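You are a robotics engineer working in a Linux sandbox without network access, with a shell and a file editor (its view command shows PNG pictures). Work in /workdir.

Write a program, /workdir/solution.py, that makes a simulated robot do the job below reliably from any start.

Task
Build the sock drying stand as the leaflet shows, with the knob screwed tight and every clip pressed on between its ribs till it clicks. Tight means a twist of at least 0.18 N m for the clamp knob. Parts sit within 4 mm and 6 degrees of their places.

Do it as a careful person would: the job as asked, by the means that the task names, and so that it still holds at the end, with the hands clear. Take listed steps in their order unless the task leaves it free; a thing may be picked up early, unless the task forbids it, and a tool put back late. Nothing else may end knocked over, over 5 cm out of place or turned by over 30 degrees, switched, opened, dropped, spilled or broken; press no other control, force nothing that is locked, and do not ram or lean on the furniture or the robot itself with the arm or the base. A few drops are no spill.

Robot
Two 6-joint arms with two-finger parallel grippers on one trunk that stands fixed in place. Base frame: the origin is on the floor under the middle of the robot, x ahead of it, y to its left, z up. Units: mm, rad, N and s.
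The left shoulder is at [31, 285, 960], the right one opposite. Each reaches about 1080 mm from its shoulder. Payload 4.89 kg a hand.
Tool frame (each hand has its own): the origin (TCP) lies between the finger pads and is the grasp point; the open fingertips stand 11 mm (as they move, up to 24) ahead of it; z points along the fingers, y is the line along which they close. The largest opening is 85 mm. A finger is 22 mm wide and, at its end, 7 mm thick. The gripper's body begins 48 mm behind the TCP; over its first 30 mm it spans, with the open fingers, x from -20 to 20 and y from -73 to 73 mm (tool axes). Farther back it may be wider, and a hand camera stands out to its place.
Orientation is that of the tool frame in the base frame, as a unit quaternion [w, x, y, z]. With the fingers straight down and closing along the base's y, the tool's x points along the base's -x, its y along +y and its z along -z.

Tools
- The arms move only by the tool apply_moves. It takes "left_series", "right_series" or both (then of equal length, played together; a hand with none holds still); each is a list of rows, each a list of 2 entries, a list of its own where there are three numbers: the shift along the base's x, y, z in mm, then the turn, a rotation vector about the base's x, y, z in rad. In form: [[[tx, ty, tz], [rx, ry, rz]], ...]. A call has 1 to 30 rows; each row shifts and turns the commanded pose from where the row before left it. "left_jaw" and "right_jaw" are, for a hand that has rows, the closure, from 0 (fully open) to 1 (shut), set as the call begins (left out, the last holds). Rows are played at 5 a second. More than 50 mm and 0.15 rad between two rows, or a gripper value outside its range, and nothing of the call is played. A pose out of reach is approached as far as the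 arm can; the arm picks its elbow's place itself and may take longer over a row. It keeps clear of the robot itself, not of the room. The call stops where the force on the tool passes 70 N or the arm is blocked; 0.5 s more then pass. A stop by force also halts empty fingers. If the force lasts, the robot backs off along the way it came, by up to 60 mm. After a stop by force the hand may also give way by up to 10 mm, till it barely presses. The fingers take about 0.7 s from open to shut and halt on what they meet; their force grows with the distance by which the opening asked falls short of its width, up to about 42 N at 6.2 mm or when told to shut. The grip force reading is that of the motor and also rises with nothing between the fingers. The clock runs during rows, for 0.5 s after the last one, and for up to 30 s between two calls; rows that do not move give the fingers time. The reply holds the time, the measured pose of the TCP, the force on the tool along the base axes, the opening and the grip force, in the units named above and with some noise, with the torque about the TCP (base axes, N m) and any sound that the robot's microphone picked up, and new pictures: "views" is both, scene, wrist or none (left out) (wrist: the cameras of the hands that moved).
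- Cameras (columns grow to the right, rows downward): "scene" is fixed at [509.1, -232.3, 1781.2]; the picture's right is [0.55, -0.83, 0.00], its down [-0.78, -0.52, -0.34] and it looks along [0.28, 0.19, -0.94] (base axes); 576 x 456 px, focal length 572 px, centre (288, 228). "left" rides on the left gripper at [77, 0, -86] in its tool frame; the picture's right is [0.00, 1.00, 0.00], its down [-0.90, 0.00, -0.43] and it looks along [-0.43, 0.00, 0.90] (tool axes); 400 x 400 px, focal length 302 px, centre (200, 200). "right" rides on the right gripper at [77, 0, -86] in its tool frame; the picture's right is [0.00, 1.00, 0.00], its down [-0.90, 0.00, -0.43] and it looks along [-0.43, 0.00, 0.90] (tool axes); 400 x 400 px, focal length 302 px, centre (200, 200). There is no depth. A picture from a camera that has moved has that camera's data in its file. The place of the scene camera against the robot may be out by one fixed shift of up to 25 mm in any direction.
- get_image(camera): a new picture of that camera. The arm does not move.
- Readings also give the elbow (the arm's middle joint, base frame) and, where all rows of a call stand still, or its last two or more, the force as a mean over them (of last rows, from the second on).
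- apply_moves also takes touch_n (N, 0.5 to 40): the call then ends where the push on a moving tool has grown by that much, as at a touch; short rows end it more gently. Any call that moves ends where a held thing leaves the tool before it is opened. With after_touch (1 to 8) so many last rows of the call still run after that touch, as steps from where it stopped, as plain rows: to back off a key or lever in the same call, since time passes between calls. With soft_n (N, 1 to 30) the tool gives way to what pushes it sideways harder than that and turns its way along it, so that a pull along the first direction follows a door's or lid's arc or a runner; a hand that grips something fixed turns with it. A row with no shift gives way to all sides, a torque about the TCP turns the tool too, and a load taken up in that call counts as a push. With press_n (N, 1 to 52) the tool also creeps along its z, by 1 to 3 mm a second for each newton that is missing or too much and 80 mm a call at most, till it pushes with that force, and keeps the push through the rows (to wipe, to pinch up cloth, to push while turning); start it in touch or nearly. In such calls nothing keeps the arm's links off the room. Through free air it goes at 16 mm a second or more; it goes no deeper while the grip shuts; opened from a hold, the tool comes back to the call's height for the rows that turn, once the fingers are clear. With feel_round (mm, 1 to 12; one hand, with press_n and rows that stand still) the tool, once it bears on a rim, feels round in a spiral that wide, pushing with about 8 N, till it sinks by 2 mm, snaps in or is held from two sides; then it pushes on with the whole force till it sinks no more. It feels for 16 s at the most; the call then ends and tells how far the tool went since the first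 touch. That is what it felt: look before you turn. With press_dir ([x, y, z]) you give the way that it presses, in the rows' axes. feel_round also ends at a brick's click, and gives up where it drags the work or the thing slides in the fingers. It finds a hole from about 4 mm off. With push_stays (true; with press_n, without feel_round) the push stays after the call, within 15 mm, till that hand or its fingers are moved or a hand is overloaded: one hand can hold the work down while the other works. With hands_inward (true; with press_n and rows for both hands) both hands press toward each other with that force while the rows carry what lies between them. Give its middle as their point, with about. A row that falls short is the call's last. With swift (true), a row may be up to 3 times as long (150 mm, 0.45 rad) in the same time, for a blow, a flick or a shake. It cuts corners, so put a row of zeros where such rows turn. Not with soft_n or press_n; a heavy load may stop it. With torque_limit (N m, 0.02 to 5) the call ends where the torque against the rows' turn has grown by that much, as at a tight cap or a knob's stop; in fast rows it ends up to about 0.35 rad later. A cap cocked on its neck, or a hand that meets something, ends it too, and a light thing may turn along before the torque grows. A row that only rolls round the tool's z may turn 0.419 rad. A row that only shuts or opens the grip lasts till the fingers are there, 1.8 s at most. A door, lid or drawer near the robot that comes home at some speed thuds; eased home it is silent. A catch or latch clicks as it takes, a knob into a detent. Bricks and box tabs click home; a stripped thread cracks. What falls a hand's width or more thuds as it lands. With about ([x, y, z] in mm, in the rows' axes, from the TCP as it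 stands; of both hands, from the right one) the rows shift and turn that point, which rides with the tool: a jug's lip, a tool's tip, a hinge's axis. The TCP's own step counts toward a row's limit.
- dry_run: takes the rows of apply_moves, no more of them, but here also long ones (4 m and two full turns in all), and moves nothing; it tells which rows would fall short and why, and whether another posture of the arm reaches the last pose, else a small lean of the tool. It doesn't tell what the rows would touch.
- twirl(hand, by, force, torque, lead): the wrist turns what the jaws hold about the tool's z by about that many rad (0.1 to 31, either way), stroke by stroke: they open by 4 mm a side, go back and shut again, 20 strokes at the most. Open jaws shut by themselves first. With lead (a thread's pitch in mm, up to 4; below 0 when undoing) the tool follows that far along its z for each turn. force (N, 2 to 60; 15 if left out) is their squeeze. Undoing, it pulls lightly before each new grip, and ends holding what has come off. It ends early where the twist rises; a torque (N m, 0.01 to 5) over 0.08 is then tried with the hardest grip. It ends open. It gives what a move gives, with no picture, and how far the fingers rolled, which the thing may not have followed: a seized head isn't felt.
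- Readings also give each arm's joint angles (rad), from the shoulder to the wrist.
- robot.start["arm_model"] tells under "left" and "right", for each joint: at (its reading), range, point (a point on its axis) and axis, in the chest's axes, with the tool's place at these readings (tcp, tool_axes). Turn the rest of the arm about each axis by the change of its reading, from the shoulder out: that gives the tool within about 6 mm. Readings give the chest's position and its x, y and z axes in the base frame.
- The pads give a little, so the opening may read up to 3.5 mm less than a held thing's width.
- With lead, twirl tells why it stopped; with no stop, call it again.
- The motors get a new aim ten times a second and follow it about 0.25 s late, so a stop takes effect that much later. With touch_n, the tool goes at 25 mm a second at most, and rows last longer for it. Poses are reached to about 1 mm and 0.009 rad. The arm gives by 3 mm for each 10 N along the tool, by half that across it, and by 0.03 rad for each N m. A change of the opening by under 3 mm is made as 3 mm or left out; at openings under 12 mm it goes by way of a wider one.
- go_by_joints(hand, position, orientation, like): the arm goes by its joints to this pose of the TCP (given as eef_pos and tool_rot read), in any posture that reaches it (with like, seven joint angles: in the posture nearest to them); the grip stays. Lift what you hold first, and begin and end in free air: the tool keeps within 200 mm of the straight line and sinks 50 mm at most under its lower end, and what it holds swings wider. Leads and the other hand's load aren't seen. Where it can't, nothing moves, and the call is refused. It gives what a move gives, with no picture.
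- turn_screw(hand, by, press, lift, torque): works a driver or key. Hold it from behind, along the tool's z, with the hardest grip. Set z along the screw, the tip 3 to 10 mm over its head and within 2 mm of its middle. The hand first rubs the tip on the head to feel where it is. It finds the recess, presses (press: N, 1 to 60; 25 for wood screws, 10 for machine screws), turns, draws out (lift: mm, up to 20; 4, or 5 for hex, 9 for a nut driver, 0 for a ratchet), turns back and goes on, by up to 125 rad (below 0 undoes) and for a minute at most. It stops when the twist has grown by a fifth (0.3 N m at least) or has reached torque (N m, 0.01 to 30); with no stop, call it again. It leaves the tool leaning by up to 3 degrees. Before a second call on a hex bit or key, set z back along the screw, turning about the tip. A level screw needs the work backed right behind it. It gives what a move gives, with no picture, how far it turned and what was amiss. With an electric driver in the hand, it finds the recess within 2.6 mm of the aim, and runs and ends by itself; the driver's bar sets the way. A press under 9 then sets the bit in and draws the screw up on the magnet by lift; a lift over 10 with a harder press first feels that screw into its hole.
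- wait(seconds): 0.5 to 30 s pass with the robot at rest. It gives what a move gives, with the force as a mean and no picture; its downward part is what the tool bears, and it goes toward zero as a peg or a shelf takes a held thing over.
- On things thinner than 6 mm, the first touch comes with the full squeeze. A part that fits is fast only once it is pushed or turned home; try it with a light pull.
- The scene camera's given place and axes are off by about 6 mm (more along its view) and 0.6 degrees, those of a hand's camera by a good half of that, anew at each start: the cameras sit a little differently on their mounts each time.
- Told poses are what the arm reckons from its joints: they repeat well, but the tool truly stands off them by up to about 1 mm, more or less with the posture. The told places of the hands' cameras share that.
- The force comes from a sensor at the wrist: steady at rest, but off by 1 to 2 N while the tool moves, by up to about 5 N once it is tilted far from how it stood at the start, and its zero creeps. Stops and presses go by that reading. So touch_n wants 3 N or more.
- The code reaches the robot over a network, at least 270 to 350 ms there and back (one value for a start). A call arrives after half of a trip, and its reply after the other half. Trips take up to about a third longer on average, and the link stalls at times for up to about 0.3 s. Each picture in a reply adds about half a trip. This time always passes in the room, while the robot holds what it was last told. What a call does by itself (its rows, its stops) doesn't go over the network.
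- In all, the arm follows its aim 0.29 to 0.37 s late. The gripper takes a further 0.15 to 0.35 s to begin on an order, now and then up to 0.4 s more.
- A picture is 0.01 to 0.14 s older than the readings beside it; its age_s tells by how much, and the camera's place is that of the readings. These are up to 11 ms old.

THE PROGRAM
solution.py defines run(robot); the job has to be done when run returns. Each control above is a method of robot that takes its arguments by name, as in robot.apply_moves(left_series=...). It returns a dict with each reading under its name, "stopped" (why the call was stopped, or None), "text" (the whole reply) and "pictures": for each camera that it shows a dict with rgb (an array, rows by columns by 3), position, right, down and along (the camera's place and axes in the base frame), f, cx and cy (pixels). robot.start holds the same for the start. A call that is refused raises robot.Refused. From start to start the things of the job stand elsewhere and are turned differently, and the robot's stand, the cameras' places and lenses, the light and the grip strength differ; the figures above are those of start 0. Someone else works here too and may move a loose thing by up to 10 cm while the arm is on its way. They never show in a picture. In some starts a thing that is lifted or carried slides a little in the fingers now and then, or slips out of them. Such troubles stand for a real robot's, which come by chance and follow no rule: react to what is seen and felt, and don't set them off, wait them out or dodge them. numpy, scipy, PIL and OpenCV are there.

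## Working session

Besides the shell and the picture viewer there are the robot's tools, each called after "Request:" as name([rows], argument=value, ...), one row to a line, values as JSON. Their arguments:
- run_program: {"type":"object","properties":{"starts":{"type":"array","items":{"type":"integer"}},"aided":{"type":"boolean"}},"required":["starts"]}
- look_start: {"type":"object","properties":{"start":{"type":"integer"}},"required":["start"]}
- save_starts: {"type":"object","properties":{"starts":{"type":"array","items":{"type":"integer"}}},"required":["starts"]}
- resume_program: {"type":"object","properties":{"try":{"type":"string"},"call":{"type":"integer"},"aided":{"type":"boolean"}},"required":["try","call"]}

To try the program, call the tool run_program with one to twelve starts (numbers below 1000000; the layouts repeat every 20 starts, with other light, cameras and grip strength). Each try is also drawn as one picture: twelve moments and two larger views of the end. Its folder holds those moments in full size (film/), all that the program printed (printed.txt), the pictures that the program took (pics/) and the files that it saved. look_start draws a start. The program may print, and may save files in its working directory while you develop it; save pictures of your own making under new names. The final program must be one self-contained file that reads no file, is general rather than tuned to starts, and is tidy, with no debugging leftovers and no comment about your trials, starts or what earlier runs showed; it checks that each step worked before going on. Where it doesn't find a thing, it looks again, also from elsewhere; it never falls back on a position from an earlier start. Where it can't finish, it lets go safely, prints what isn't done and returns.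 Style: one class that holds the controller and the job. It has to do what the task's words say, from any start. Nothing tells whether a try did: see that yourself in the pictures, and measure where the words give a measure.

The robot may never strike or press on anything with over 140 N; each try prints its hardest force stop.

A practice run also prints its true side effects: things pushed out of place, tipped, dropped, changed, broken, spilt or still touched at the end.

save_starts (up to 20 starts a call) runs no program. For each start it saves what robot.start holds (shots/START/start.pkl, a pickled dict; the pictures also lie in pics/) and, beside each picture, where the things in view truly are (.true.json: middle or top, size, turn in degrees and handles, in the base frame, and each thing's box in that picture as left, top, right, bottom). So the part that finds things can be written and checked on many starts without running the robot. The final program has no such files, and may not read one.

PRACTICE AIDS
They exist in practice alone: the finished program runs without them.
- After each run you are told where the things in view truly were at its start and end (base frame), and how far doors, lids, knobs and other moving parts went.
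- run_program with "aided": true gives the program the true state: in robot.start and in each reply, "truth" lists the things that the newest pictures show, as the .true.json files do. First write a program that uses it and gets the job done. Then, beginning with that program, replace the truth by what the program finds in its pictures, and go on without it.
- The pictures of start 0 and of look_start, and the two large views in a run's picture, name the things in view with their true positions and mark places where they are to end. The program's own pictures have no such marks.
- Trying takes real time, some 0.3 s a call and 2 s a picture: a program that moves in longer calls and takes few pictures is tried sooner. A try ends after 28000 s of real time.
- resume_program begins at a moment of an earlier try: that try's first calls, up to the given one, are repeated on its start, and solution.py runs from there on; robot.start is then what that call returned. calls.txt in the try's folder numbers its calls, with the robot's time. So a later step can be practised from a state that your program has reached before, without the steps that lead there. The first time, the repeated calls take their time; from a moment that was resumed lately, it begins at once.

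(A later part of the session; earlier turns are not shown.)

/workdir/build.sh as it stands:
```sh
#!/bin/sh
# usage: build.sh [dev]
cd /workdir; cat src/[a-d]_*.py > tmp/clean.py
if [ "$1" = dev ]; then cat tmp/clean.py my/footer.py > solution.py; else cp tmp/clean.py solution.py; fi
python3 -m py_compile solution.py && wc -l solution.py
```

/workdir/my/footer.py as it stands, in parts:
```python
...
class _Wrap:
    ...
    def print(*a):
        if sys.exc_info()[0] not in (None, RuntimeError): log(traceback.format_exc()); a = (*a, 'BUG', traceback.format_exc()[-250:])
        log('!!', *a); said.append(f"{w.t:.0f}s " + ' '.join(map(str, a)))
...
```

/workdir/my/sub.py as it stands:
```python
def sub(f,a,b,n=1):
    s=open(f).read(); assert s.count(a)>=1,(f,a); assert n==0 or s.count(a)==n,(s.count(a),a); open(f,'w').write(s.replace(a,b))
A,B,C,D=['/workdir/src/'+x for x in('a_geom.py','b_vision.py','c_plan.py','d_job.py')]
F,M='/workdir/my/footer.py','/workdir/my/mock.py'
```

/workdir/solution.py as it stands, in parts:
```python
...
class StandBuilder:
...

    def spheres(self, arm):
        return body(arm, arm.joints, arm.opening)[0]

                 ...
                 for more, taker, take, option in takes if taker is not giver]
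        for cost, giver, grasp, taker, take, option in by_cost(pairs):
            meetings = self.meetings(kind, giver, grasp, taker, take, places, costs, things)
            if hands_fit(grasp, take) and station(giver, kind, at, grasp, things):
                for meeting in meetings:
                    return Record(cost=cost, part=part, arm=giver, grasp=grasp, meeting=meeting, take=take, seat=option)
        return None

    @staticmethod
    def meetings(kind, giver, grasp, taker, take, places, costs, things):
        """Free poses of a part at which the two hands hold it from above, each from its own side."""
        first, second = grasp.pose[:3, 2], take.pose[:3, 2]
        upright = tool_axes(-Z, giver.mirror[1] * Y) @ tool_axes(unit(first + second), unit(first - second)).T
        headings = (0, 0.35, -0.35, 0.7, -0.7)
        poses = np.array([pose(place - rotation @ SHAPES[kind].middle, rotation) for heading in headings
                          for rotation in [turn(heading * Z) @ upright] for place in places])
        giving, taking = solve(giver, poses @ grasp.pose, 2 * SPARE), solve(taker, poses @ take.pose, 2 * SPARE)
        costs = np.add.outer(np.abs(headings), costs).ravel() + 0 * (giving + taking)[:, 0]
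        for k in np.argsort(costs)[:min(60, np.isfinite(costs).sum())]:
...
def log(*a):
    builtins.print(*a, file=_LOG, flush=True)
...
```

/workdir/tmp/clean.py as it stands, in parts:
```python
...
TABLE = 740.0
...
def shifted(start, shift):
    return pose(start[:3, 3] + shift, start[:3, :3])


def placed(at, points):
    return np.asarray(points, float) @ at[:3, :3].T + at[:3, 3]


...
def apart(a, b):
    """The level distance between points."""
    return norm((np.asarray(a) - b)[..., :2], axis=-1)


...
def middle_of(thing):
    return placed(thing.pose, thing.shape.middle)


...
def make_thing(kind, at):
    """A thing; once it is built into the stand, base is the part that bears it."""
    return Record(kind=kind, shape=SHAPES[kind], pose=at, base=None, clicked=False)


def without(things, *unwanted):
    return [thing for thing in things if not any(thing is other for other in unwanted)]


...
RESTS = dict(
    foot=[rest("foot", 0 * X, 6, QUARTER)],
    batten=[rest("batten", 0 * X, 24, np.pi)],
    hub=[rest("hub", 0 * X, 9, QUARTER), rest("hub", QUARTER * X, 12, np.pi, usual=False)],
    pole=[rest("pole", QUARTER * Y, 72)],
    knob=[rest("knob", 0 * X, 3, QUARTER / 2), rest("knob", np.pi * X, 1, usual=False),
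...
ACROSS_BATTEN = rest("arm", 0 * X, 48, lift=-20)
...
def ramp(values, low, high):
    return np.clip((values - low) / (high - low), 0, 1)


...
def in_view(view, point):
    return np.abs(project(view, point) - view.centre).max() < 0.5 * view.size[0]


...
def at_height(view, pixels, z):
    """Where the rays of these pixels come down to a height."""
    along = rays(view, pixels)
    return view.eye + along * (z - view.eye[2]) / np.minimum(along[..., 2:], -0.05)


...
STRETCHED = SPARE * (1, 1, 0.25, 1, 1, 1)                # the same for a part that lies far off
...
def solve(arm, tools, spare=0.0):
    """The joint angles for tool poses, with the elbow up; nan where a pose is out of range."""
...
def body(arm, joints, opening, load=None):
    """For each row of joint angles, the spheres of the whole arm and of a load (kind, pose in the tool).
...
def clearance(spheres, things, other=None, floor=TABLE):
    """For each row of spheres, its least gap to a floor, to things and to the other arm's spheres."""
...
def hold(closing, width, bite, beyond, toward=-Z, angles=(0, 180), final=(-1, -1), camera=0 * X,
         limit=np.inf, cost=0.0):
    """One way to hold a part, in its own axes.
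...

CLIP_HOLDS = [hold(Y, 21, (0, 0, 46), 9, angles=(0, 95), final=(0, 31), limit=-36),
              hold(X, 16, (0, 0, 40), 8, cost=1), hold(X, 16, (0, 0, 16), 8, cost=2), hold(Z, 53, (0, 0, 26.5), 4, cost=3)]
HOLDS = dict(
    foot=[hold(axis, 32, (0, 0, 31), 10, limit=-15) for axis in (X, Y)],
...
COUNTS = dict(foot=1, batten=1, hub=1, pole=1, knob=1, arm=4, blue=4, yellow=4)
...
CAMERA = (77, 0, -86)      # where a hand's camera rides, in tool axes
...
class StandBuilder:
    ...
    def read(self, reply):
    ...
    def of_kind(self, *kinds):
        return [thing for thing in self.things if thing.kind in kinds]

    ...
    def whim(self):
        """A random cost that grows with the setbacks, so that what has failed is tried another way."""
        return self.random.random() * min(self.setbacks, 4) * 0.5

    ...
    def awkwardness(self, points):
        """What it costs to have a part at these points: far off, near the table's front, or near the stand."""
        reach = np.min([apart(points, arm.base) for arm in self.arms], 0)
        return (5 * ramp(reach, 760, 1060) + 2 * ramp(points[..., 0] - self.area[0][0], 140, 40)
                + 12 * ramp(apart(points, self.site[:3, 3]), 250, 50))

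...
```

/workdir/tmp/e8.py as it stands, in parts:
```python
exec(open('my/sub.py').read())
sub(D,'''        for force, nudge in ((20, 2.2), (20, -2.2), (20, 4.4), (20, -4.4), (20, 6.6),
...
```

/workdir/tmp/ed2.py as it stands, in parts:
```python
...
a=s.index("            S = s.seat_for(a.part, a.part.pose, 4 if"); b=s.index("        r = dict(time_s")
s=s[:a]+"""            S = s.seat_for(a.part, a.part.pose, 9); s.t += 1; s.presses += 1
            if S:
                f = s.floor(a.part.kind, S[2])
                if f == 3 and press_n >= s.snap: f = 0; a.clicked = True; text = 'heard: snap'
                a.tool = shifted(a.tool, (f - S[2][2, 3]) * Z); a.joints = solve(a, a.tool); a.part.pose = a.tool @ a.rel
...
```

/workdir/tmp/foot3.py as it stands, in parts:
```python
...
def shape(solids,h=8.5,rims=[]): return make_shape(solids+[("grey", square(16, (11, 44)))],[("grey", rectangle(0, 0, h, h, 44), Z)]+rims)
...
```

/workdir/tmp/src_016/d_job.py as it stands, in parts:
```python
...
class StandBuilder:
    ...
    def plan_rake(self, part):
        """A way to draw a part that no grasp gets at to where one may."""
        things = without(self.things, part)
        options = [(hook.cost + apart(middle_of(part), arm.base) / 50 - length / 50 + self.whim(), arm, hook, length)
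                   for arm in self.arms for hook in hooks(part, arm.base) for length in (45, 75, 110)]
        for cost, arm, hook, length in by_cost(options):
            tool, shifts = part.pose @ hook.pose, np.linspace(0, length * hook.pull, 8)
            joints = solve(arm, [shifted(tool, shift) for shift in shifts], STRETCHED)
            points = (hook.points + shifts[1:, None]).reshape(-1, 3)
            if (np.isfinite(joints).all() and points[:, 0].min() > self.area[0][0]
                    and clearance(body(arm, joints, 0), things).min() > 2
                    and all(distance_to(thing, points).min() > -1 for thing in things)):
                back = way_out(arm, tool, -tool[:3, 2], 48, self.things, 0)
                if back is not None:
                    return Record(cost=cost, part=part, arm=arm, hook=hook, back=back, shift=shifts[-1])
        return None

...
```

```bash
cd /workdir && cat src/b_vision.py
```

```text
# ---------------------------------------------------------------------------- vision

# How far a fit may shift (mm) and turn (rad) a thing from where it is thought to be.
ON_TABLE = (15, 15, 0.05, 1e-3, 1e-3, 0.3)
SEEN_BEFORE = (2.5, 2.5, 0.05, 1e-3, 1e-3, 0.04)
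AS_GRASPED = (1.0, 0.3, 0.5, 0.003, 0.01, 0.003)
SLID = (2, 0.3, 2, 0.003, 0.02, 0.003)
SWUNG = (5, 0.3, 5, 0.003, 0.15, 0.003)
SQUARED = (15, 15, 0.05, 1e-3, 1e-3, 2e-3)
OFFERED = (2, 2, 0.7, 0.005, 0.005, 0.02)
FREELY, IN_DEPTH, ASKANT = (15, 15, 5, 0.2, 0.2, 0.3), (1, 1, 20, 0.05, 0.05, 0.05), (2, 2, 0.05, 0.02, 0.02, 0.02)

TABLE_MIDDLE = make_shape([("brown", box((x, x + 80), (y, y + 140), (TABLE - 1, TABLE)))
                           for x in range(660, 1050, 80) for y in range(-420, 550, 140)])
PADS = make_shape([("dark", np.array([(x, side * y, z) for y in (42.5, 44.5) for x, z in
                                      ((11, -27), (11, 7.5), (8.5, 10), (-8.5, 10), (-11, 7.5), (-11, -27))]))
                   for side in (1, -1)])


def rest(kind, rotation, headings, period=2 * np.pi, usual=True, lift=0.0):
    """One way for a thing to lie on a level top, at evenly spread headings."""
    return Record(usual=usual, poses=[pose(lift * Z, Z * period * k / headings) @ lying(kind, rotation)
                                      for k in range(headings)])


def clip_rests(kind):
    return [rest(kind, 0 * X, 12, np.pi), rest(kind, QUARTER * Y, 24),
            rest(kind, np.pi * X, 12, np.pi, usual=False), rest(kind, QUARTER * X, 24, usual=False),
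            rest(kind, 113 * DEGREE * X, 24, usual=False)]


RESTS = dict(
    foot=[rest("foot", 0 * X, 6, QUARTER)],
    batten=[rest("batten", 0 * X, 24, np.pi)],
    hub=[rest("hub", 0 * X, 9, QUARTER), rest("hub", QUARTER * X, 12, np.pi, usual=False)],
    pole=[rest("pole", QUARTER * Y, 72)],
    knob=[rest("knob", 0 * X, 3, QUARTER / 2), rest("knob", np.pi * X, 1, usual=False),
          rest("knob", turn(-111 * DEGREE * X) @ turn(QUARTER / 4 * Z), 18, usual=False)],
    arm=[rest("arm", QUARTER * X, 48), rest("arm", -QUARTER * X, 48), rest("arm", 8.9 * DEGREE * Y, 48),
         rest("arm", np.pi * X, 48, usual=False)],
    blue=clip_rests("blue"), yellow=clip_rests("yellow"))
ACROSS_BATTEN = rest("arm", 0 * X, 48, lift=-20)
LEAST_AREA = dict(foot=6000, batten=2000, hub=900, pole=1100, knob=450, arm=550, blue=300, yellow=300)
SUPPORTS = dict(batten=BATTEN_TOP, foot=DISC_TOP)


def ramp(values, low, high):
    return np.clip((values - low) / (high - low), 0, 1)


def colour_maps(rgb, on_table):
    """How far each pixel is of each colour (0 to 1), with the table's brown as the reference."""
    log = np.log(cv2.GaussianBlur(rgb, (0, 0), 0.6) + 4)
    red, blue, light = log[..., 0] - log[..., 1], log[..., 2] - log[..., 1], log.mean(2)
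    glare = ramp(log.max(2), 5.2, 5.4)      # there the colours fade, and the cast with them
    burnt = ramp(log[..., 2], 5.47, 5.52)   # there blue and teal look the same
    raw_red, pale_bluish = red, ramp(blue + 0.15 * red, 0.015, 0.05)
    pale_yellow = glare * ramp(-blue - 3 * np.maximum(red, 0), 0.03, 0.09)
    table = np.array([0.2, -0.26, 5.0])
    brown = (red > 0.03) & (blue < -0.05) & (blue > -0.6) & (light > 4.2)
    brown &= on_table | ((brown & on_table).sum() < 2000)
    for _ in range(2):
        if brown.sum() > 2000:
            table = np.array([np.median(values[brown]) for values in (red, blue, light)])
        brown &= (red > table[0] - 0.08) & (blue < table[1] + 0.09)
    gain = 0.46 / np.clip(table[0] - table[1] + 0.12, 0.28, 0.46)    # in a strong light all colours are paler
    red, blue, light = gain * (red - table[0]) + 0.2, gain * (blue - table[1]) - 0.26, light - table[2]
    warmth, yellowness = (red - blue) / 0.46, -1.3 * red - blue
    lit, pale_cool = ramp(light, -1.5, -1.1), glare * ramp(-np.maximum(red, raw_red), 0.04, 0.1)
    cool = np.maximum(ramp(-red, 0.1, 0.22) * lit, pale_cool)
    bluish = (1 - glare) * ramp((blue + 0.26) / np.maximum(0.2 - red, 0.05), 0.45, 0.58) + glare * pale_bluish
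    neutral = ramp(warmth, 0.7, 0.45) * (1 - cool) * (1 - pale_yellow)
    lighter = light + 0.3 * warmth
    return dict(
        blue=np.maximum(ramp(blue - red, 0.1, 0.28) * lit, pale_cool) * np.maximum(bluish, burnt),
        teal=cool * (1 - bluish),
        yellow=np.maximum(ramp(yellowness, 0.24, 0.4) * ramp(-blue, 0.3, 0.45) * lit, pale_yellow),
        white=neutral * (0.6 * ramp(lighter, -0.3, -0.1) + 0.4 * ramp(lighter, 0.1, 0.25)), steel=neutral,
        grey=neutral * ramp(warmth, 0.55, 0.3) * ramp(light, 0.45, 0.25),
        tan=ramp(yellowness + 0.4 * np.maximum(light, 0), 0.08, 0.16) * ramp(warmth, 0.5, 0.7) * ramp(light, -0.4, -0.2),
        dark=ramp(light, -0.3, -0.7))


def make_view(picture, tool, opening, mount):
    """A hand camera's picture; mount is what that camera's told place lacks, in tool axes."""
    rgb = np.asarray(picture["rgb"], np.float32)
    view = Record(
        rgb=rgb, size=rgb.shape[:2], focal=picture["f"],
        eye=np.array(picture["position"], float) + tool[:3, :3] @ mount,
        axes=np.array([picture[name] for name in ("right", "down", "along")], float),
        centre=np.array([picture["cx"], picture["cy"]]) - 0.5,
        gripper=Record(shape=gripper_shape(round(opening)), pose=tool))
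    view.maps = colour_maps(rgb, silhouette(view, TABLE_MIDDLE, np.eye(4)) > 0)
    return view


def project(view, points):
    local = (points - view.eye) @ view.axes.T
    return view.centre + view.focal * local[..., :2] / np.maximum(local[..., 2:], 5)


def in_view(view, point):
    return np.abs(project(view, point) - view.centre).max() < 0.5 * view.size[0]


def rays(view, pixels):
    return unit((pixels - view.centre) / view.focal @ view.axes[:2] + view.axes[2])


def at_height(view, pixels, z):
    """Where the rays of these pixels come down to a height."""
    along = rays(view, pixels)
    return view.eye + along * (z - view.eye[2]) / np.minimum(along[..., 2:], -0.05)


def sample(image, pixels):
    """An image's values between its pixels, at an array of rows of places."""
    pixels = pixels.astype(np.float32)
    return cv2.remap(image, pixels[..., 0], pixels[..., 1], cv2.INTER_LINEAR, borderMode=cv2.BORDER_REPLICATE)


def silhouette(view, shape, at, colour=None):
    """The mask of a shape in a view, or of its solids of one colour."""
    mask = np.zeros(view.size, np.uint8)
    pixels = np.round(np.clip(project(view, placed(at, shape.corners)), -3000, 3000) * 16).astype(np.int32)
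    for corners, own_colour in zip(np.split(pixels, shape.splits), shape.colours):
        if colour in (None, own_colour):
            cv2.fillConvexPoly(mask, cv2.convexHull(corners), 1, shift=4)
    return mask


def first_hits(view, pixels, things):
    """The distance, the colour and the thing's index of what the ray of each pixel meets first."""
    along = rays(view, pixels)
    depth, colour, owner = np.full(len(along), np.inf), np.full(len(along), "", "U8"), np.full(len(along), -1)
    for index, thing in enumerate(things):
        way = middle_of(thing) - view.eye
        near = np.nonzero(way @ way - np.maximum(along @ way, 0) ** 2 < thing.shape.radius ** 2)[0]
        if len(near):
            planes = thing.shape.planes
            slope = planes[..., :3] @ (along[near] @ thing.pose[:3, :3]).T + 1e-9
            reach = -(planes @ np.append(placed(inverse(thing.pose), view.eye), 1))[..., None] / slope
            enter = np.where(slope < 0, reach, 0).max(1)
            enter[enter >= np.where(slope > 0, reach, np.inf).min(1)] = np.inf
            nearer = enter.min(0) < depth[near]
            hit = near[nearer]
            depth[hit], owner[hit] = enter.min(0)[nearer], index
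            colour[hit] = thing.shape.colours[enter.argmin(0)[nearer]]
    return depth, colour, owner


def outline(view, thing, others):
    """Points along those edges of a thing that should show, with their outward normals in the view."""
    edges = thing.shape.edges
    eye = np.append(placed(inverse(thing.pose), view.eye), 1)
    a, b, near = project(view, placed(thing.pose, [edges.a, edges.b, edges.near]))
    shows = ((edges.first @ eye > 0) != (edges.second @ eye > 0)) & ~np.isin(edges.colour, ("mirror", "steel"))
    if thing.shape is SHAPES["pole"] and thing.pose[2, 0] > -0.9:
        shows &= edges.colour != "white"    # the polished pole looks white only where it faces up
    counts = np.where(shows, np.clip((norm(b - a, axis=1) - 1) // 2.5, 0, 70), 0).astype(int)
    edge = np.repeat(np.arange(len(counts)), counts)
    share = (np.arange(len(edge)) - (np.cumsum(counts) - counts)[edge] + 1) / (counts[edge] + 1)
    points = placed(thing.pose, edges.a[edge] + share[:, None] * (edges.b - edges.a)[edge])
    pixels, normals = project(view, points), unit((b - a)[edge][:, ::-1] * (1, -1))
    normals *= np.sign(((pixels - near[edge]) * normals).sum(1))[:, None]
    colours, rim = edges.colour[edge], edges.rim[edge]
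    depth, colour, owner = (values.reshape(2, -1) for values in first_hits(
        view, np.vstack([pixels - normals, pixels + 2 * normals]), [thing, *others]))
    keep = ((owner[0] == 0) & (colour[0] == colours) & (rim | (colour[1] != colours))
            & (depth[1] > norm(points - view.eye, axis=1) - 4)
            & (np.minimum(pixels, np.array(view.size[::-1]) - 1 - pixels).min(1) > 3))
    return points[keep], pixels[keep], normals[keep], colours[keep], rim[keep]


def outlines(view, things, others):
    """The outlines of several things, which may hide one another, as one."""
    parts = [outline(view, thing, without(things, thing) + others) for thing in things]
    return Record(**dict(zip(("points", "pixels", "normals", "colours", "rim"), map(np.concatenate, zip(*parts)))))


def edge_offsets(view, line, reach):
    """How far out along each normal the picture's edge lies (px), and how clear it is (0 to 1)."""
    steps = np.arange(-reach - 2, reach + 2.1, 0.5)
    spots = line.pixels[:, None] + steps[:, None] * line.normals[:, None]
    aside = 0.6 * (line.normals[:, ::-1] * (1, -1))[:, None]
    rgb = (sample(view.rgb, spots + aside) + sample(view.rgb, spots - aside)) / 2
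    within = np.zeros(spots.shape[:2])
    for colour in set(line.colours):
        within[line.colours == colour] = sample(view.maps[colour], spots[line.colours == colour])
    if line.rim.any():
        light = rgb[line.rim].mean(2)
        within[line.rim] *= ramp(light / (np.percentile(light * within[line.rim], 75) + 1), 0.55, 0.85)
    slope = norm(rgb[:, 5:-3] - rgb[:, 3:-5], axis=2)
    leaves = np.clip(within[:, :-8] - within[:, 8:], 0, 1)
    steps = steps[4:-4]
    merit = np.sqrt(slope) * (0.1 + leaves) * (1 - 0.4 * (steps / reach) ** 2)
    merit[:, 1:-1] *= (slope[:, 1:-1] >= slope[:, :-2]) & (slope[:, 1:-1] >= slope[:, 2:])
    best, row = merit[:, 1:-1].argmax(1) + 1, np.arange(len(merit))
    before, peak, after = (slope[row, best + k] for k in (-1, 0, 1))
    offsets = steps[best] + 0.25 * (after - before) / np.maximum(2 * peak - before - after, 1e-3)
    return offsets, ramp(peak, 3, 12) * (0.15 + 0.85 * leaves[row, best]) * (merit[row, best] > 0)


def fit(view, things, others, spread, frame=None, reaches=(7, 4, 2.5, 2), start=np.eye(4)):
    """Moves things as one body onto the picture's edges, as far as spread allows in frame's axes.

    Gives that motion, the number of edge points, the share of them that found their edge,
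    and the least such share among those that face one way.
    """
    frame = pose(middle_of(things[0])) if frame is None else frame
    stiffness = np.diag(1 / np.array([*spread, 0.4]) ** 2)
    change, motion = np.append(start[:3, 3], [*turn_between(np.eye(4), start), 0]), frame @ start @ inverse(frame)
    for reach in reaches:
        line = outlines(view, [Record(shape=thing.shape, pose=motion @ thing.pose) for thing in things], others)
        if len(line.points) < 8:
            return Record(motion=np.eye(4), count=0, share=0.0, weakest=0.0)
        offsets, clarity = edge_offsets(view, line, reach)
        wanted, points = (line.pixels * line.normals).sum(1) + offsets, placed(inverse(motion), line.points)
        for scale in reach * np.array([1, 0.5, 0.3, 0.3]):
            world = placed(motion, points)
            pixels = project(view, world)
            misses = wanted - (pixels * line.normals).sum(1) - change[6]
            lean = ((pixels - view.centre) * line.normals).sum(1, keepdims=True)
            pull = ((view.focal * line.normals @ view.axes[:2] - lean * view.axes[2])
                    / ((world - view.eye) @ view.axes[2])[:, None])
            slopes = np.column_stack([pull @ frame[:3, :3], np.cross(world - frame[:3, 3], pull) @ frame[:3, :3],
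                                      np.ones(len(pull))])
            weighted = slopes.T * (0.7 * clarity / (1 + (misses / scale) ** 2))
            change += np.linalg.solve(weighted @ slopes + stiffness, weighted @ misses - stiffness @ change)
            motion = frame @ pose(change[:3], change[3:6]) @ inverse(frame)
    found, weights = ramp(clarity, 0.1, 0.4) * ramp(np.abs(misses), 1.6, 0.8), 1 + 2 * line.rim
    facing = (line.normals @ drum(1, (0,), 36)[:18, :2].T) ** 8
    return Record(motion=motion, count=len(found), share=np.average(found, weights=weights),
                  weakest=((found @ facing + 1) / (facing.sum(0) + 1)).min())


def best_fit(view, things, others, spread, frame, starts, reaches=(12, 7, 4, 2.5, 2)):
    """The best of the fits from where the things are thought to be and from further starts."""
    best = fit(view, things, others, spread, frame, reaches)
    for start in starts:
        if best.share > 0.8 and best.weakest > 0.6:
            break
        result = fit(view, things, others, spread, frame, reaches, start)
        if result.share + result.weakest > best.share + best.weakest + 0.1 and result.count > best.count / 2:
            best = result
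    return best


def mount_error(view):
    """What a camera's told place lacks (tool axes), from where it sees its open fingers' pads."""
    tool = view.gripper.pose
    result = best_fit(view, [Record(shape=PADS, pose=tool)], [], (6, 6, 6, 1e-3, 1e-3, 1e-3), tool,
                      map(pose, box((-4, 4), (-3, 3), (-6, 6))), (14, 8, 4, 2, 2))
    return -(inverse(tool) @ result.motion @ tool)[:3, 3], result.share


def evidence(view, kind, others):
    """For each colour of a kind: 1 where a pixel has it, -1 where not, 0 where other things may be."""
    hidden = silhouette(view, view.gripper.shape, view.gripper.pose)
    for other in others:
        if other.kind not in (*SUPPORTS, "wall"):
            hidden |= silhouette(view, other.shape, other.pose)
    weight = 1 - cv2.dilate(hidden, np.ones((5, 5), np.uint8)).astype(np.float32)
    doubt = np.max([view.maps[colour] for colour in ("blue", "yellow", "teal", "white", "steel", "dark")], 0)
    if kind == "batten":    # white arms may lie across it
        weight[cv2.dilate(view.maps["white"], np.ones((5, 5), np.uint8)) > 0.5] *= 0.01
    return {colour: weight * (view.maps[colour] - (1 - view.maps[colour]) * (1 - 0.7 * doubt))
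            for colour in set(SHAPES[kind].colours) - {"mirror"}}


def support_under(point, others, margin=0.0):
    """The batten or the foot, if one of them lies under a point."""
    for other in others:
        if other.kind in SUPPORTS and distance_to(other, [(*point[:2], TABLE + 0.01)])[0] < margin:
            return other
    return None


def guesses(view, kind, maps, pixel, others, again=True):
    """For each way of resting, the poses near a pixel whose silhouettes cover the most evidence."""
    shape, spot = SHAPES[kind], at_height(view, pixel, TABLE + 12)
    rests = [(None, way) for way in RESTS[kind]]
    support = support_under(spot, others, 0.7 * shape.radius) if kind not in SUPPORTS else None
    if support:
        rests += [(support, way) for way in RESTS[kind] + [ACROSS_BATTEN] * (kind == "arm" and support.kind == "batten")]
    axes = tool_axes(unit(spot - view.eye), unit(np.cross(spot - view.eye, view.axes[0]))).T
    per_mm, half = min(0.7, 50 / shape.radius), 1.1 * shape.radius
    small, large = (Record(eye=view.eye, axes=axes, focal=per_mm * norm(spot - view.eye),
                           size=(2 * reach + 1,) * 2, centre=np.full(2, reach))
                    for reach in (int(half * per_mm), int(1.8 * half * per_mm)))
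    grid = project(view, view.eye + 100 * rays(large, np.indices(large.size)[::-1].transpose(1, 2, 0)))
    seen = np.minimum(grid, np.array(view.size[::-1]) - 1 - grid).min(2) >= 0
    windows = {colour: sample(cv2.GaussianBlur(values, (3, 3), 0), grid) * seen for colour, values in maps.items()}
    kept = []
    for support, way in rests:
        scored = []
        for at in way.poses:
            middle = placed(at, shape.middle) + (SUPPORTS[support.kind] * Z if support else 0)
            at = shifted(at, at_height(view, pixel, middle[2]) - placed(at, shape.middle))
            scores = sum(cv2.matchTemplate(window, silhouette(small, shape, at, colour).astype(np.float32),
                                           cv2.TM_CCORR) for colour, window in windows.items())
            _, score, _, corner = cv2.minMaxLoc(scores)
            place = at_height(large, corner + small.centre, middle[2])
            if kind in SUPPORTS or support_under(place, others) is support:
                scored.append((score, way.usual, shifted(at, place - placed(at, shape.middle))))
        chosen = []
        for option in sorted(scored, key=lambda option: -option[0]):
            differs = all(norm(turn_between(option[2], other[2])) > 0.6 for other in chosen)
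            if len(way.poses) < 7 or differs and len(chosen) < 2:
                chosen.append(option)
        kept += chosen
    best, _, at = max(kept, key=lambda option: option[0], default=(0, True, pose(spot - shape.middle)))
    if again and apart(placed(at, shape.middle), spot) > 25:    # the silhouettes hold only near the pixel
        return guesses(view, kind, maps, project(view, placed(at, shape.middle)), others, False)
    return [(usual, at) for score, usual, at in kept if score > 0.55 * best]


def settled(view, thing, others):
    """The pose in which a long part, seen in a level one, comes to rest on what lies under it."""
    at, slopes = thing.pose, np.linspace(-0.4, 0.4, 161)
    pixel = project(view, middle_of(thing))
    along = unit(at[:3, thing.shape.half.argmax()] * (1, 1, 0))
    ground = [other for other in others if other.kind in COUNTS and not other.base]
    for _ in range(3):
        middle, points = placed(at, thing.shape.middle), placed(at, part_points(thing.kind))
        overhead = Record(eye=middle + 1e6 * Z, axes=np.array([X, -Y, -Z]), focal=1e6, centre=0)
        heights = np.maximum(overhead.eye[2] - first_hits(overhead, project(overhead, points), ground)[0], TABLE)
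        lifts = (heights - points[:, 2] - np.outer(slopes, (points - middle) @ along)).max(1)
        at = (pose(at_height(view, pixel, middle[2] + lifts.min()), slopes[lifts.argmin()] * np.cross(along, Z))
              @ pose(-middle) @ at)
    return at


def unsettled(views, thing, others):
    """The pose of a part that may lie on others, fitted freely to one view and in depth to the next."""
    thing, first = make_thing(thing.kind, thing.pose), views[0]
    for view, spread in zip([*views[:2], first], (FREELY, IN_DEPTH, ASKANT)[:2 * len(views) - 1]):
        ray = unit(middle_of(thing) - first.eye)
        frame = pose(middle_of(thing), tool_axes(ray, unit(np.cross(ray, first.axes[0]))))
        thing.pose = fit(view, [thing], [view.gripper, *others], spread, frame, (14, 8, 4, 2.5)).motion @ thing.pose
    return thing.pose


def coverage(view, maps, thing, others, spot):
    """The evidence that a thing's silhouette covers, all that it could, and what it explains, in square mm at a spot.

    Also gives the share of its surroundings that has its colours too.
    """
    mask, scale = silhouette(view, thing.shape, thing.pose), norm(spot - view.eye) / view.focal
    pixels = np.argwhere(mask)[:, ::-1]
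    stride = 1 + len(pixels) // 3000
    pixels = pixels[::stride]
    _, colours, owner = first_hits(view, pixels, [thing, *others])
    values = np.concatenate([maps[colour][tuple(pixels[(colours == colour) & (owner == 0)].T[::-1])] for colour in maps])
    gaps, alike = cv2.distanceTransform(1 - mask, cv2.DIST_L2, 3) * scale, np.max(list(maps.values()), 0).clip(0)
    areas = np.array([stride * values.sum(), stride * np.abs(values).sum(), alike[gaps <= 2].sum()]) * scale ** 2
    around = alike[(gaps > 3) & (gaps < 12)]
    return *areas, around.sum() / max(len(around), 1)


def judge(views, all_maps, kind, others, spot, at):
    """Fits a guess to the first view and weighs it against the evidence and the edges of them all."""
    thing, areas, edges = make_thing(kind, at), [], np.zeros(2)
    for view, maps in zip(views, all_maps):
        if view is views[0]:
            result = fit(view, [thing], [view.gripper, *others], ON_TABLE)
            thing.pose = at = result.motion @ at
        else:
            result = fit(view, [thing], [view.gripper, *others], SEEN_BEFORE, reaches=(5, 2.5, 2))
            at = result.motion @ thing.pose
        areas.append(coverage(view, maps, make_thing(kind, at), others, spot))
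        edges += result.count * np.array([result.share, 1])
    thing.covered, seen, thing.explained, _ = np.sum(areas, 0)
    thing.share = edges[0] / max(edges[1], 1)
    thing.fair = (thing.covered > (0.7 if kind in SUPPORTS else 0.35) * seen and areas[0][1] > LEAST_AREA[kind]
                  and thing.share > (0.7 if kind == "arm" and areas[0][3] > 0.35 else 0.5))
    return thing


def identify(views, kind, others, pixel, fallen, doubted):
    """The thing of a kind that best explains what lies at a pixel of the first view, or None."""
    first, spot = views[0], at_height(views[0], pixel, TABLE + 12)
    all_maps = [evidence(view, kind, others) for view in views]
    weigh = functools.partial(judge, views, all_maps, kind, others, spot)
    levels = [(weigh(at), 1 if usual else 0.97 if fallen else 0.8)
              for usual, at in guesses(first, kind, all_maps[0], pixel, others)]
    judged = list(levels)
    if fallen and kind in ("pole", "arm"):    # what has been dropped may lean on something
        judged += [(weigh(at), odds) for level, odds in levels
                   if np.abs((at := settled(first, level, others)) - level.pose).max() > 2]
    if fallen and kind not in SUPPORTS and not any(thing.fair and thing.share > 0.85 for thing, _ in judged):
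        for level, odds in levels:
            thing = weigh(unsettled(views, level, others))
            if thing.share > 0.7 and -4 < placed(thing.pose, thing.shape.corners)[:, 2].min() - TABLE < 50:
                judged.append((thing, 0.7 * odds))
    fair = [(thing, odds * 0.85 ** repeats(thing.pose, doubted)) for thing, odds in judged if thing.fair]
    most = max((thing.explained for thing, _ in fair), default=0)
    weight = 3.5 if kind == "arm" else 0    # only the small peg tells an arm's ends apart
    scores = [(thing.covered - weight * (most - thing.explained)) * thing.share ** 2 * odds for thing, odds in fair]
    return fair[np.argmax(scores)][0] if fair else None


def seeds(view, maps, kind):
    """The middles of the patches where a kind may lie, each with its promise and its mask."""
    mask = (np.max([maps[colour] for colour in maps if colour != "steel"], 0) > 0.3).astype(np.uint8)
    if kind == "pole":    # its colours blend where they meet
        mask = cv2.morphologyEx(mask, cv2.MORPH_CLOSE, np.ones((5, 5), np.uint8))
    unseen = np.pad(np.abs(list(maps.values())).max(0)[2:-2, 2:-2] < 1e-6, 2, constant_values=True)
    unseen = cv2.dilate(unseen.astype(np.uint8), np.ones((5, 5), np.uint8))
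    count, labels, stats, middles = cv2.connectedComponentsWithStats(mask)
    cut = np.bincount(labels[unseen > 0], minlength=count)
    for label in range(1, count):
        spot = at_height(view, middles[label], TABLE + 12)
        area = stats[label, cv2.CC_STAT_AREA] * (norm(spot - view.eye) / view.focal) ** 2
        if area > LEAST_AREA[kind] and 540 < spot[0] < 1230 and abs(spot[1]) < 720:
            patch = labels == label
            if kind != "pole" or (maps["teal"][patch] > 0.3).sum() > 15:
                promise = min(area / LEAST_AREA[kind], 3) - cut[label] / 10 - norm(middles[label] - view.centre) / 200
                yield promise, middles[label], patch


def find(views, kind, others, count, near=None, doubted=()):
    """Finds up to so many things of a kind, besides the others, that lie at rest in the views.

    A thing that is sought near a point may have fallen there; the doubted poses count for less.
    """
    def thing_at(first, pixel, known):
        seeing = [first] + [view for view in without(views, first) if in_view(view, at_height(first, pixel, TABLE + 12))]
        return identify(seeing, kind, others + known, pixel, near is not None, doubted)

    found, sources, rejected = [], [], [np.zeros(view.size, bool) for view in views]
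    for _ in range(count + 3 + 2 * len(views)):
        if len(found) == count:
            break
        options = []
        for index, view in enumerate(views):
            for promise, pixel, patch in seeds(view, evidence(view, kind, others + found), kind):
                way = 0 if near is None else norm(at_height(view, pixel, near[2]) - near)
                if rejected[index][patch].mean() < 0.5:
                    options.append((promise - way / 5, index, pixel, patch))
        if not options:
            break
        _, index, pixel, patch = max(options, key=lambda option: option[0])
        thing = thing_at(views[index], pixel, found)
        if thing:
            found.append(thing)
            sources.append(views[index])
        else:
            rejected[index] |= patch
    for k, (thing, view) in enumerate(zip(found, sources)):    # one found later may have passed for a bit of this one
        if any(distance_to(later, placed(thing.pose, part_points(kind))).min() < 30 for later in found[k + 1:]):
            found[k] = thing_at(view, project(view, middle_of(thing)), without(found, thing)) or thing
    return found


def find_leaflet(views):
    """The leaflet, from the longest straight white edge that faces the robot; views look away from it."""
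    points = []
    for view in views:
        free = cv2.dilate(silhouette(view, view.gripper.shape, view.gripper.pose), np.ones((9, 9), np.uint8)) == 0
        pale = view.maps["steel"] > 0.5
        rows, columns = np.nonzero(pale[1:] & ~pale[:-1] & free[1:])
        points.append(at_height(view, np.column_stack([columns, rows + 1.0]), TABLE)[:, :2])
    points = np.unique(np.round(np.vstack(points) / 3) * 3, axis=0)
    points = points[(points[:, 0] > 800) & (points[:, 0] < 1200) & (np.abs(points[:, 1]) < 650)]
    best, most = None, 50
    for heading in np.arange(-45, 46) * DEGREE:
        depth, side = (points @ turn(heading * Z)[:2, :2]).T
        cells = np.histogram2d(depth, side, (np.arange(300, 1500, 3), np.arange(-1400, 1400, 4)))[0]
        cells = cv2.dilate((cells > 0).astype(np.float32), np.ones((3, 1), np.uint8))
        votes = cv2.GaussianBlur(cv2.boxFilter(cells, -1, (105, 1), normalize=False), (9, 3), 0)
        _, score, _, (column, row) = cv2.minMaxLoc(votes)
        if score > most:
            best, most = pose(rotation=heading * Z) @ pose((301.5 + 3 * row, 4 * column - 1398, TABLE)), score
    return None if best is None else make_thing("leaflet", best)
```

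```bash
cd /workdir && awk 'length>120 {print FILENAME":"FNR": "length}' src/*.py; python -m pyflakes tmp/clean.py 2>&1 | head; cat my/footer.py | head -120
```

```text
src/b_vision.py:82: 121
src/b_vision.py:287: 121
src/b_vision.py:356: 121
src/b_vision.py:430: 121
src/c_plan.py:233: 123
src/c_plan.py:361: 121
src/d_job.py:197: 121
src/d_job.py:214: 122
src/d_job.py:405: 125
src/d_job.py:450: 124
src/d_job.py:497: 125
src/d_job.py:550: 121
src/d_job.py:731: 122
src/d_job.py:769: 122
python3.13: No module named pyflakes


# ============================== development logger (not part of the final program)
import builtins, pickle, time, traceback, sys
import os
_LOG = None
TMAX = 2600
DROP = 0.0 if 'Mock' in globals() else 0.0
RESUME = None
import random
def log(*a):
    builtins.print(*a, file=_LOG, flush=True)
def _pz(at):
    return f"{at[:3,3].round(1).tolist()} hd{np.degrees(heading_of(at)):.1f} up{at[2,:3].round(2).tolist()}"
class _Wrap:
    def __init__(s, robot):
        s.r, s.start, s.Refused, s.n, s.replies, s.t = robot, robot.start, robot.Refused, 0, [], 0
        s.cpu = time.process_time(); s.pics = 0; s.truth = None; s.drops = 0; s.dice = random.Random(os.getcwd() + str(robot.start['left_eef_pos']))
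    def __getattr__(s, name):
        def call(**k):
            cpu = time.process_time() - s.cpu
            if s.t > TMAX or os.path.exists('/workdir/STOP'): raise KeyboardInterrupt('dev stop')
            h = 'left' if 'left_series' in k else 'right'
            held = s.job.arms[h == 'right'].part
            rows = k.get(h + '_series', ())
            if (held and held.kind != 'foot' and len(rows) > 9 and not k.keys() & {'touch_n', 'press_n', 'torque_limit'}
                    and s.drops < 7 and s.dice.random() < DROP * (1.5 if held.kind not in CLIPS else 1)):
                cut = s.dice.randrange(3, len(rows) - 3); s.drops += 1
                s.r.apply_moves(**{h + '_series': rows[:cut]})
                s.r.apply_moves(**{h + '_series': rows[cut:cut + 3], h + '_jaw': max(0.0, 1 - (s.job.arms[h == 'right'].opening + 12) / 85)})
                k = {h + '_series': [[[0, 0, 0], [0, 0, 0]]], h + '_jaw': 1.0}; log('** dropped on purpose')
            r = getattr(s.r, name)(**k); s.n += 1
            opts = {a: (round(b, 2) if isinstance(b, float) else b) for a, b in k.items() if 'series' not in a and b != 'none'}
            extra = [l for l in r['text'].split('\n') if l and not l.startswith(('left_', 'right_', 'chest', 'time_s', 'stopped'))]
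            log(f"    #{s.n} t{r['time_s']:.1f} cpu{cpu:.1f} {h[0]} n{len(k.get(h+'_series',()))} {opts} p{r[h+'_eef_pos']} F{r[h+'_contact_force']} Tz{r[h+'_wrist_torque'][2]} o{r[h+'_opening']} g{r[h+'_grasp_force']} {(r['stopped'] or '')[:90]} {' | '.join(e[:160] for e in extra)}")
            s.t = r['time_s']
            keep = dict(r); keep['args'] = k; keep['n'] = s.n
            keep['pictures'] = {c: {**p, 'rgb': cv2.imencode('.png', np.asarray(p['rgb'], np.uint8))[1]} for c, p in (r.get('pictures') or {}).items()}
            if r.get('pictures'):
                s.truth = r.get('truth')
                keep['belief'] = [(t.kind, t.pose.copy(), bool(t.base)) for t in s.job.things]
                keep['mounts'] = {a.name: a.mount for a in s.job.arms}
            pickle.dump(keep, s.file); s.file.flush()
            s.cpu = time.process_time()
            return r
        return call
    def versus(s, thing):
        T = s.truth
        T = T['things'] if isinstance(T, dict) else T
        name = dict(hub='hub', arm='stand arm').get(thing.kind, thing.kind)
        mid = middle_of(thing) if thing.kind != 'arm' else placed(thing.pose, (62, 0, -1.5))
        c = [t for t in T or [] if name in t['name']]
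        if not c: return ''
        t = min(c, key=lambda t: norm(mid - t['centre']))
        return f"err{(mid - t['centre']).round(1).tolist()} yaw{np.degrees(np.arctan2(thing.pose[1,0], thing.pose[0,0])):.0f}/{t['yaw']} tilt{np.degrees(np.arccos(np.clip(thing.pose[2,2],-1,1))):.0f}/{t['tilt']}"
def _fmt(x):
    if isinstance(x, Record):
        if hasattr(x, 'kind'): return f"{x.kind}@{x.pose[:3,3].round().tolist()}"
        if hasattr(x, 'share'): return f"fit(n{x.count} s{x.share:.2f} w{x.weakest:.2f})"
        if hasattr(x, 'mirror'): return x.name
        if hasattr(x, 'hook'): return f"{_fmt(x.part)} {x.arm.name} dir{(x.part.pose@x.hook.pose)[:3,2].round(2).tolist()} shift{x.shift.round().tolist()} n{len(x.hook.points)}"
        if hasattr(x, 'meeting'):
            tool = x.part.pose @ x.grasp.pose
            return (f"plan({_fmt(x.part)} up{x.part.pose[2,:3].round(1).tolist()} {x.arm.name} w{x.grasp.width} dir{tool[:3,2].round(2).tolist()} cost{x.cost:.1f}"
                    + (f" HANDOVER@{x.meeting[:3,3].round().tolist()}" if x.meeting is not None else '')
                    + (f" seat@{x.seat.pose[:3,3].round().tolist()})" if x.seat else f" SETDOWN@{_pz(x.spot)})"))
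        return '.'
    if isinstance(x, np.ndarray): return _pz(x) if x.shape == (4, 4) else str(x.round().tolist())
    return str(x)[:40]
def _trace(name, before=True):
    inner = getattr(StandBuilder, name)
    def outer(self, *a, **k):
        if before: log(f"{name} {' '.join(_fmt(x) for x in a if not isinstance(x,(list,tuple)))}")
        r = inner(self, *a, **k)
        if not before:
            th = [x.part if hasattr(x, 'mirror') else x for x in a if isinstance(x, Record) and (hasattr(x, 'kind') or getattr(x, 'part', None))]
            log(f"  {name} {' '.join(_fmt(x) for x in th)} -> {_fmt(r)} {self.robot.versus(th[0]) if th else ''}")
        return r
    setattr(StandBuilder, name, outer)
for _n in 'survey search carry_out hand_over set_down seat_part slide_foot tighten inspect put_away let_go take rake'.split():
    _trace(_n)
for _n in 'second_look refit see_held fit_seated restore push_home click_on stroke found_seated'.split():
    _trace(_n, False)
_fit = fit
def run(robot, folder='.'):
    global _LOG, print
    _LOG = open(folder + '/log.txt', 'w')
    w = _Wrap(robot); w.file = open(folder + '/replies.pkl', 'wb')
    pickle.dump({k: v for k, v in robot.start.items() if k != 'pictures'}, w.file)
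    said = []
    def print(*a):
        if sys.exc_info()[0] not in (None, RuntimeError): log(traceback.format_exc()); a = (*a, 'BUG', traceback.format_exc()[-250:])
        log('!!', *a); said.append(f"{w.t:.0f}s " + ' '.join(map(str, a)))
    w.job = job = StandBuilder(w)
    if RESUME and 'Mock' not in globals():
        f = open(f'/workdir/runs/{RESUME[0]}/replies.pkl', 'rb'); pickle.load(f)
        while (r := pickle.load(f))['n'] < RESUME[1] or 'belief' not in r: pass
        for k, a, b in r['belief']:
            t = make_thing(k, a); t.base = b or None; job.things.append(t)
        for t in job.things:
            if t.base: t.base = min(job.of_kind(SEATS[t.kind].base), key=lambda b: distance_to(b, [middle_of(t)])[0])
        job.foot = job.of_kind('foot')[0]; job.site = job.foot.pose.copy(); job.area = np.array([630, -430.]), np.array([1070, 550.])
        job.squared, job.tight = True, bool(job.built('knob'))
        for a in job.arms: a.mount = r['mounts'][a.name]
    try:
        job.build()
    except BaseException:
        log(traceback.format_exc()); said.append('CRASH ' + traceback.format_exc()[-300:])
    log('END', w.t, 'site', job.site is not None and _pz(job.site))
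    for t in job.things: log('  ', t.kind, _pz(t.pose), bool(t.base))
    builtins.print(f"{len(said)-1} setbacks; {w.drops} drops;", said[-1], 'calls', w.n, 'cpu', round(time.process_time()))
    return job, said
```

View /workdir/start0/pics/000_scene.png

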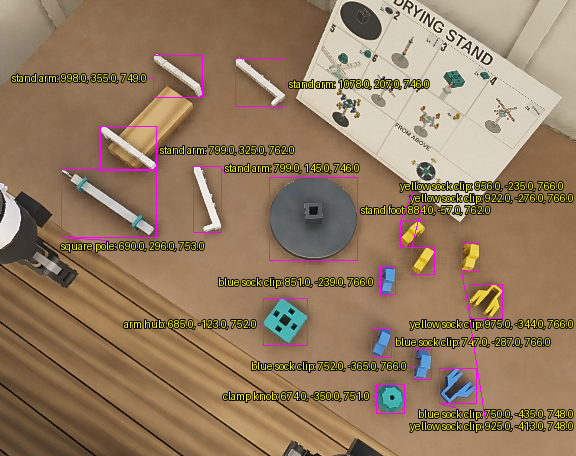

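```bash
cd /workdir && for x in b_vision:82 b_vision:287 b_vision:356 b_vision:430 c_plan:233 c_plan:361 d_job:197 d_job:214 d_job:405 d_job:450 d_job:497 d_job:550 d_job:731 d_job:769; do f=${x%%:*}; n=${x##*:}; sed -n "${n}p" src/$f.py; done; ls runs/021_start366; cat runs/021_start366/printed.txt | tail -5
```

```text
        tan=ramp(yellowness + 0.4 * np.maximum(light, 0), 0.08, 0.16) * ramp(warmth, 0.5, 0.7) * ramp(light, -0.4, -0.2),
        rests += [(support, way) for way in RESTS[kind] + [ACROSS_BATTEN] * (kind == "arm" and support.kind == "batten")]
    values = np.concatenate([maps[colour][tuple(pixels[(colours == colour) & (owner == 0)].T[::-1])] for colour in maps])
        seeing = [first] + [view for view in without(views, first) if in_view(view, at_height(first, pixel, TABLE + 12))]
              hold(X, 16, (0, 0, 40), 8, cost=1), hold(X, 16, (0, 0, 16), 8, cost=2), hold(Z, 53, (0, 0, 26.5), 4, cost=3)]
        things += [make_thing(kind, base.pose @ place) for base in things if base.kind == where.base for place in places]
        corners = np.vstack([placed(thing.pose, thing.shape.corners) for thing in self.of_kind(*COUNTS)] + [[800, 0, 0]])
                    cost = (3 * (tilt + abs(swing)) + further / 40 + (arm is not self.busy) + apart(point, arm.base) / 300
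        costs = (places[:, 2] - 870) / 150 + apart(places, at[:3, 3]) / 400 + ramp(apart(places, self.site[:3, 3]), 200, 100)
        costs = 3 * ramp(room, part.shape.radius + 50, 20) + self.awkwardness(points) + apart(points, middle_of(part)) / 400
            joints, points = solve(arm, [shifted(tool, shift) for shift in shifts], STRETCHED), hook.points + shifts[:, None]
                cost += (max(track < 12, ramp(apart(points.mean(0), point), 210, 130)) if movable else 20 * (track < 15))
            rows += [shifted(spot, z * Z) for z in (*np.arange(height, height - 8, -1.5), *np.arange(height - 9, -7, -3))]
            if back is not None and np.isfinite(joints).all() and clearance(body(arm, joints, opening), things).min() > 5:
calls.txt
film
film.png
log.txt
pics
printed.txt
replies.pkl
solution.py
3 setbacks; 0 drops; 810s The stand is built. calls 258 cpu 45
```

```bash
cd /workdir && cat > tmp/tidy.py <<'E'
exec(open('my/sub.py').read())
sub(B,'''        tan=ramp(yellowness + 0.4 * np.maximum(light, 0), 0.08, 0.16) * ramp(warmth, 0.5, 0.7) * ramp(light, -0.4, -0.2),
''','''        tan=(ramp(yellowness + 0.4 * np.maximum(light, 0), 0.08, 0.16)
             * ramp(warmth, 0.5, 0.7) * ramp(light, -0.4, -0.2)),
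''')
sub(B,'''        rests += [(support, way) for way in RESTS[kind] + [ACROSS_BATTEN] * (kind == "arm" and support.kind == "batten")]
''','''        rests += [(support, way) for way in RESTS[kind]]
        rests += [(support, ACROSS_BATTEN)] * (kind == "arm" and support.kind == "batten")
''')
sub(B,'''    values = np.concatenate([maps[colour][tuple(pixels[(colours == colour) & (owner == 0)].T[::-1])] for colour in maps])
''','''    values = np.concatenate([maps[colour][tuple(pixels[(colours == colour) & (owner == 0)].T[::-1])]
                             for colour in maps])
''')
sub(B,'''        seeing = [first] + [view for view in without(views, first) if in_view(view, at_height(first, pixel, TABLE + 12))]
''','''        spot = at_height(first, pixel, TABLE + 12)
        seeing = [first] + [view for view in without(views, first) if in_view(view, spot)]
''')
sub(C,'''CLIP_HOLDS = [hold(Y, 21, (0, 0, 46), 9, angles=(0, 95), final=(0, 31), limit=-36),
              hold(X, 16, (0, 0, 40), 8, cost=1), hold(X, 16, (0, 0, 16), 8, cost=2), hold(Z, 53, (0, 0, 26.5), 4, cost=3)]
''','''CLIP_HOLDS = [hold(Y, 21, (0, 0, 46), 9, angles=(0, 95), final=(0, 31), limit=-36), hold(X, 16, (0, 0, 40), 8, cost=1),
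              hold(X, 16, (0, 0, 16), 8, cost=2), hold(Z, 53, (0, 0, 26.5), 4, cost=3)]
''')
sub(C,'''        things += [make_thing(kind, base.pose @ place) for base in things if base.kind == where.base for place in places]
''','''        bases = [thing for thing in things if thing.kind == where.base]
        things += [make_thing(kind, base.pose @ place) for base in bases for place in places]
''')
sub(D,'''        corners = np.vstack([placed(thing.pose, thing.shape.corners) for thing in self.of_kind(*COUNTS)] + [[800, 0, 0]])
''','''        corners = np.vstack([(800, 0, 0)]
                            + [placed(thing.pose, thing.shape.corners) for thing in self.of_kind(*COUNTS)])
''')
sub(D,'''                    cost = (3 * (tilt + abs(swing)) + further / 40 + (arm is not self.busy) + apart(point, arm.base) / 300
                            + np.abs(joints - arm.joints).max() / 2 + drawback(placed(tool, CAMERA)) + 2 * self.whim())
''','''                    cost = (3 * (tilt + abs(swing)) + further / 40 + (arm is not self.busy)
                            + apart(point, arm.base) / 300 + np.abs(joints - arm.joints).max() / 2
                            + drawback(placed(tool, CAMERA)) + 2 * self.whim())
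''')
sub(D,'''        costs = (places[:, 2] - 870) / 150 + apart(places, at[:3, 3]) / 400 + ramp(apart(places, self.site[:3, 3]), 200, 100)
''','''        costs = ((places[:, 2] - 870) / 150 + apart(places, at[:3, 3]) / 400
                 + ramp(apart(places, self.site[:3, 3]), 200, 100))
''')
sub(D,'''        costs = 3 * ramp(room, part.shape.radius + 50, 20) + self.awkwardness(points) + apart(points, middle_of(part)) / 400
''','''        costs = (3 * ramp(room, part.shape.radius + 50, 20) + self.awkwardness(points)
                 + apart(points, middle_of(part)) / 400)
''')
sub(D,'''            joints, points = solve(arm, [shifted(tool, shift) for shift in shifts], STRETCHED), hook.points + shifts[:, None]
''','''            joints = solve(arm, [shifted(tool, shift) for shift in shifts], STRETCHED)
            points = hook.points + shifts[:, None]
''')
sub(D,'''                cost += (max(track < 12, ramp(apart(points.mean(0), point), 210, 130)) if movable else 20 * (track < 15))
''','''                cost += max(track < 12, ramp(apart(points.mean(0), point), 210, 130)) if movable else 20 * (track < 15)
''')
sub(D,'''            rows += [shifted(spot, z * Z) for z in (*np.arange(height, height - 8, -1.5), *np.arange(height - 9, -7, -3))]
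''','''            heights = *np.arange(height, height - 8, -1.5), *np.arange(height - 9, -7, -3)
            rows += [shifted(spot, z * Z) for z in heights]
''')
sub(D,'''            if back is not None and np.isfinite(joints).all() and clearance(body(arm, joints, opening), things).min() > 5:
''','''            if (back is not None and np.isfinite(joints).all()
                    and clearance(body(arm, joints, opening), things).min() > 5):
''')
E
python tmp/tidy.py && awk 'length>120 {print FILENAME":"FNR": "length}' src/*.py; ./build.sh dev; cat my/all.sh; cat > tmp/unused.py <<'E'
import ast,re
s=open('tmp/clean.py').read(); t=ast.parse(s)
names=set()
for n in ast.walk(t):
    if isinstance(n,(ast.FunctionDef,ast.ClassDef)): names.add(n.name)
    if isinstance(n,ast.Name) and isinstance(n.ctx,ast.Store): names.add(n.id)
    if isinstance(n,ast.alias): names.add(n.asname or n.name)
print([n for n in names if len(re.findall(r'\b'+re.escape(n)+r'\b',s))<2])
for f in ast.walk(t):
    if isinstance(f,ast.FunctionDef):
        st={n.id for n in ast.walk(f) if isinstance(n,ast.Name) and isinstance(n.ctx,ast.Store)}|{a.arg for a in f.args.args}
        ld={n.id for n in ast.walk(f) if isinstance(n,ast.Name) and isinstance(n.ctx,ast.Load)}
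        if st-ld-{'_'}: print(f.name,st-ld-{'_'})
E
python tmp/unused.py
```

```text
2127 solution.py
#!/bin/bash
# all.sh layouts... : two mock processes
export OPENBLAS_NUM_THREADS=1; cd /workdir
printf '%s\n' "$@" | xargs -P2 -n1 python3 my/mock.py 2>&1 | grep -v 'setbacks;\|^ *$' | cut -c1-${W:-420}
['__init__', 'run']
hold {'width', 'limit', 'toward', 'beyond', 'bite', 'cost', 'closing', 'final', 'camera', 'angles'}
spheres {'self'}
```

```bash
cd /workdir && python - <<'E'
exec(open('my/sub.py').read())
sub(D,'''    def spheres(self, arm):
''','''    @staticmethod
    def spheres(arm):
''')
E
./build.sh dev; time W=200 my/all.sh 0:1 6:2 3:3 12:4; ./build.sh; grep -c "log(" solution.py; cp -r src tmp/src_022; cp solution.py tmp/final_022.py; tail -3 solution.py
```

```text
2128 solution.py
== 6:2: built 15/15 screw 37.9 stops 25 presses 10 sim 733s wall 53s  
== 0:1: built 15/15 screw 37.9 stops 26 presses 11 sim 826s wall 72s  
== 3:3: built 15/15 screw 37.9 stops 44 presses 8 sim 710s wall 54s  
== 12:4: built 15/15 screw 37.9 stops 24 presses 14 sim 866s wall 64s  
2016 solution.py
1

def run(robot):
    StandBuilder(robot).build()
real	2m17.838s
user	3m27.936s
sys	0m0.893s
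```

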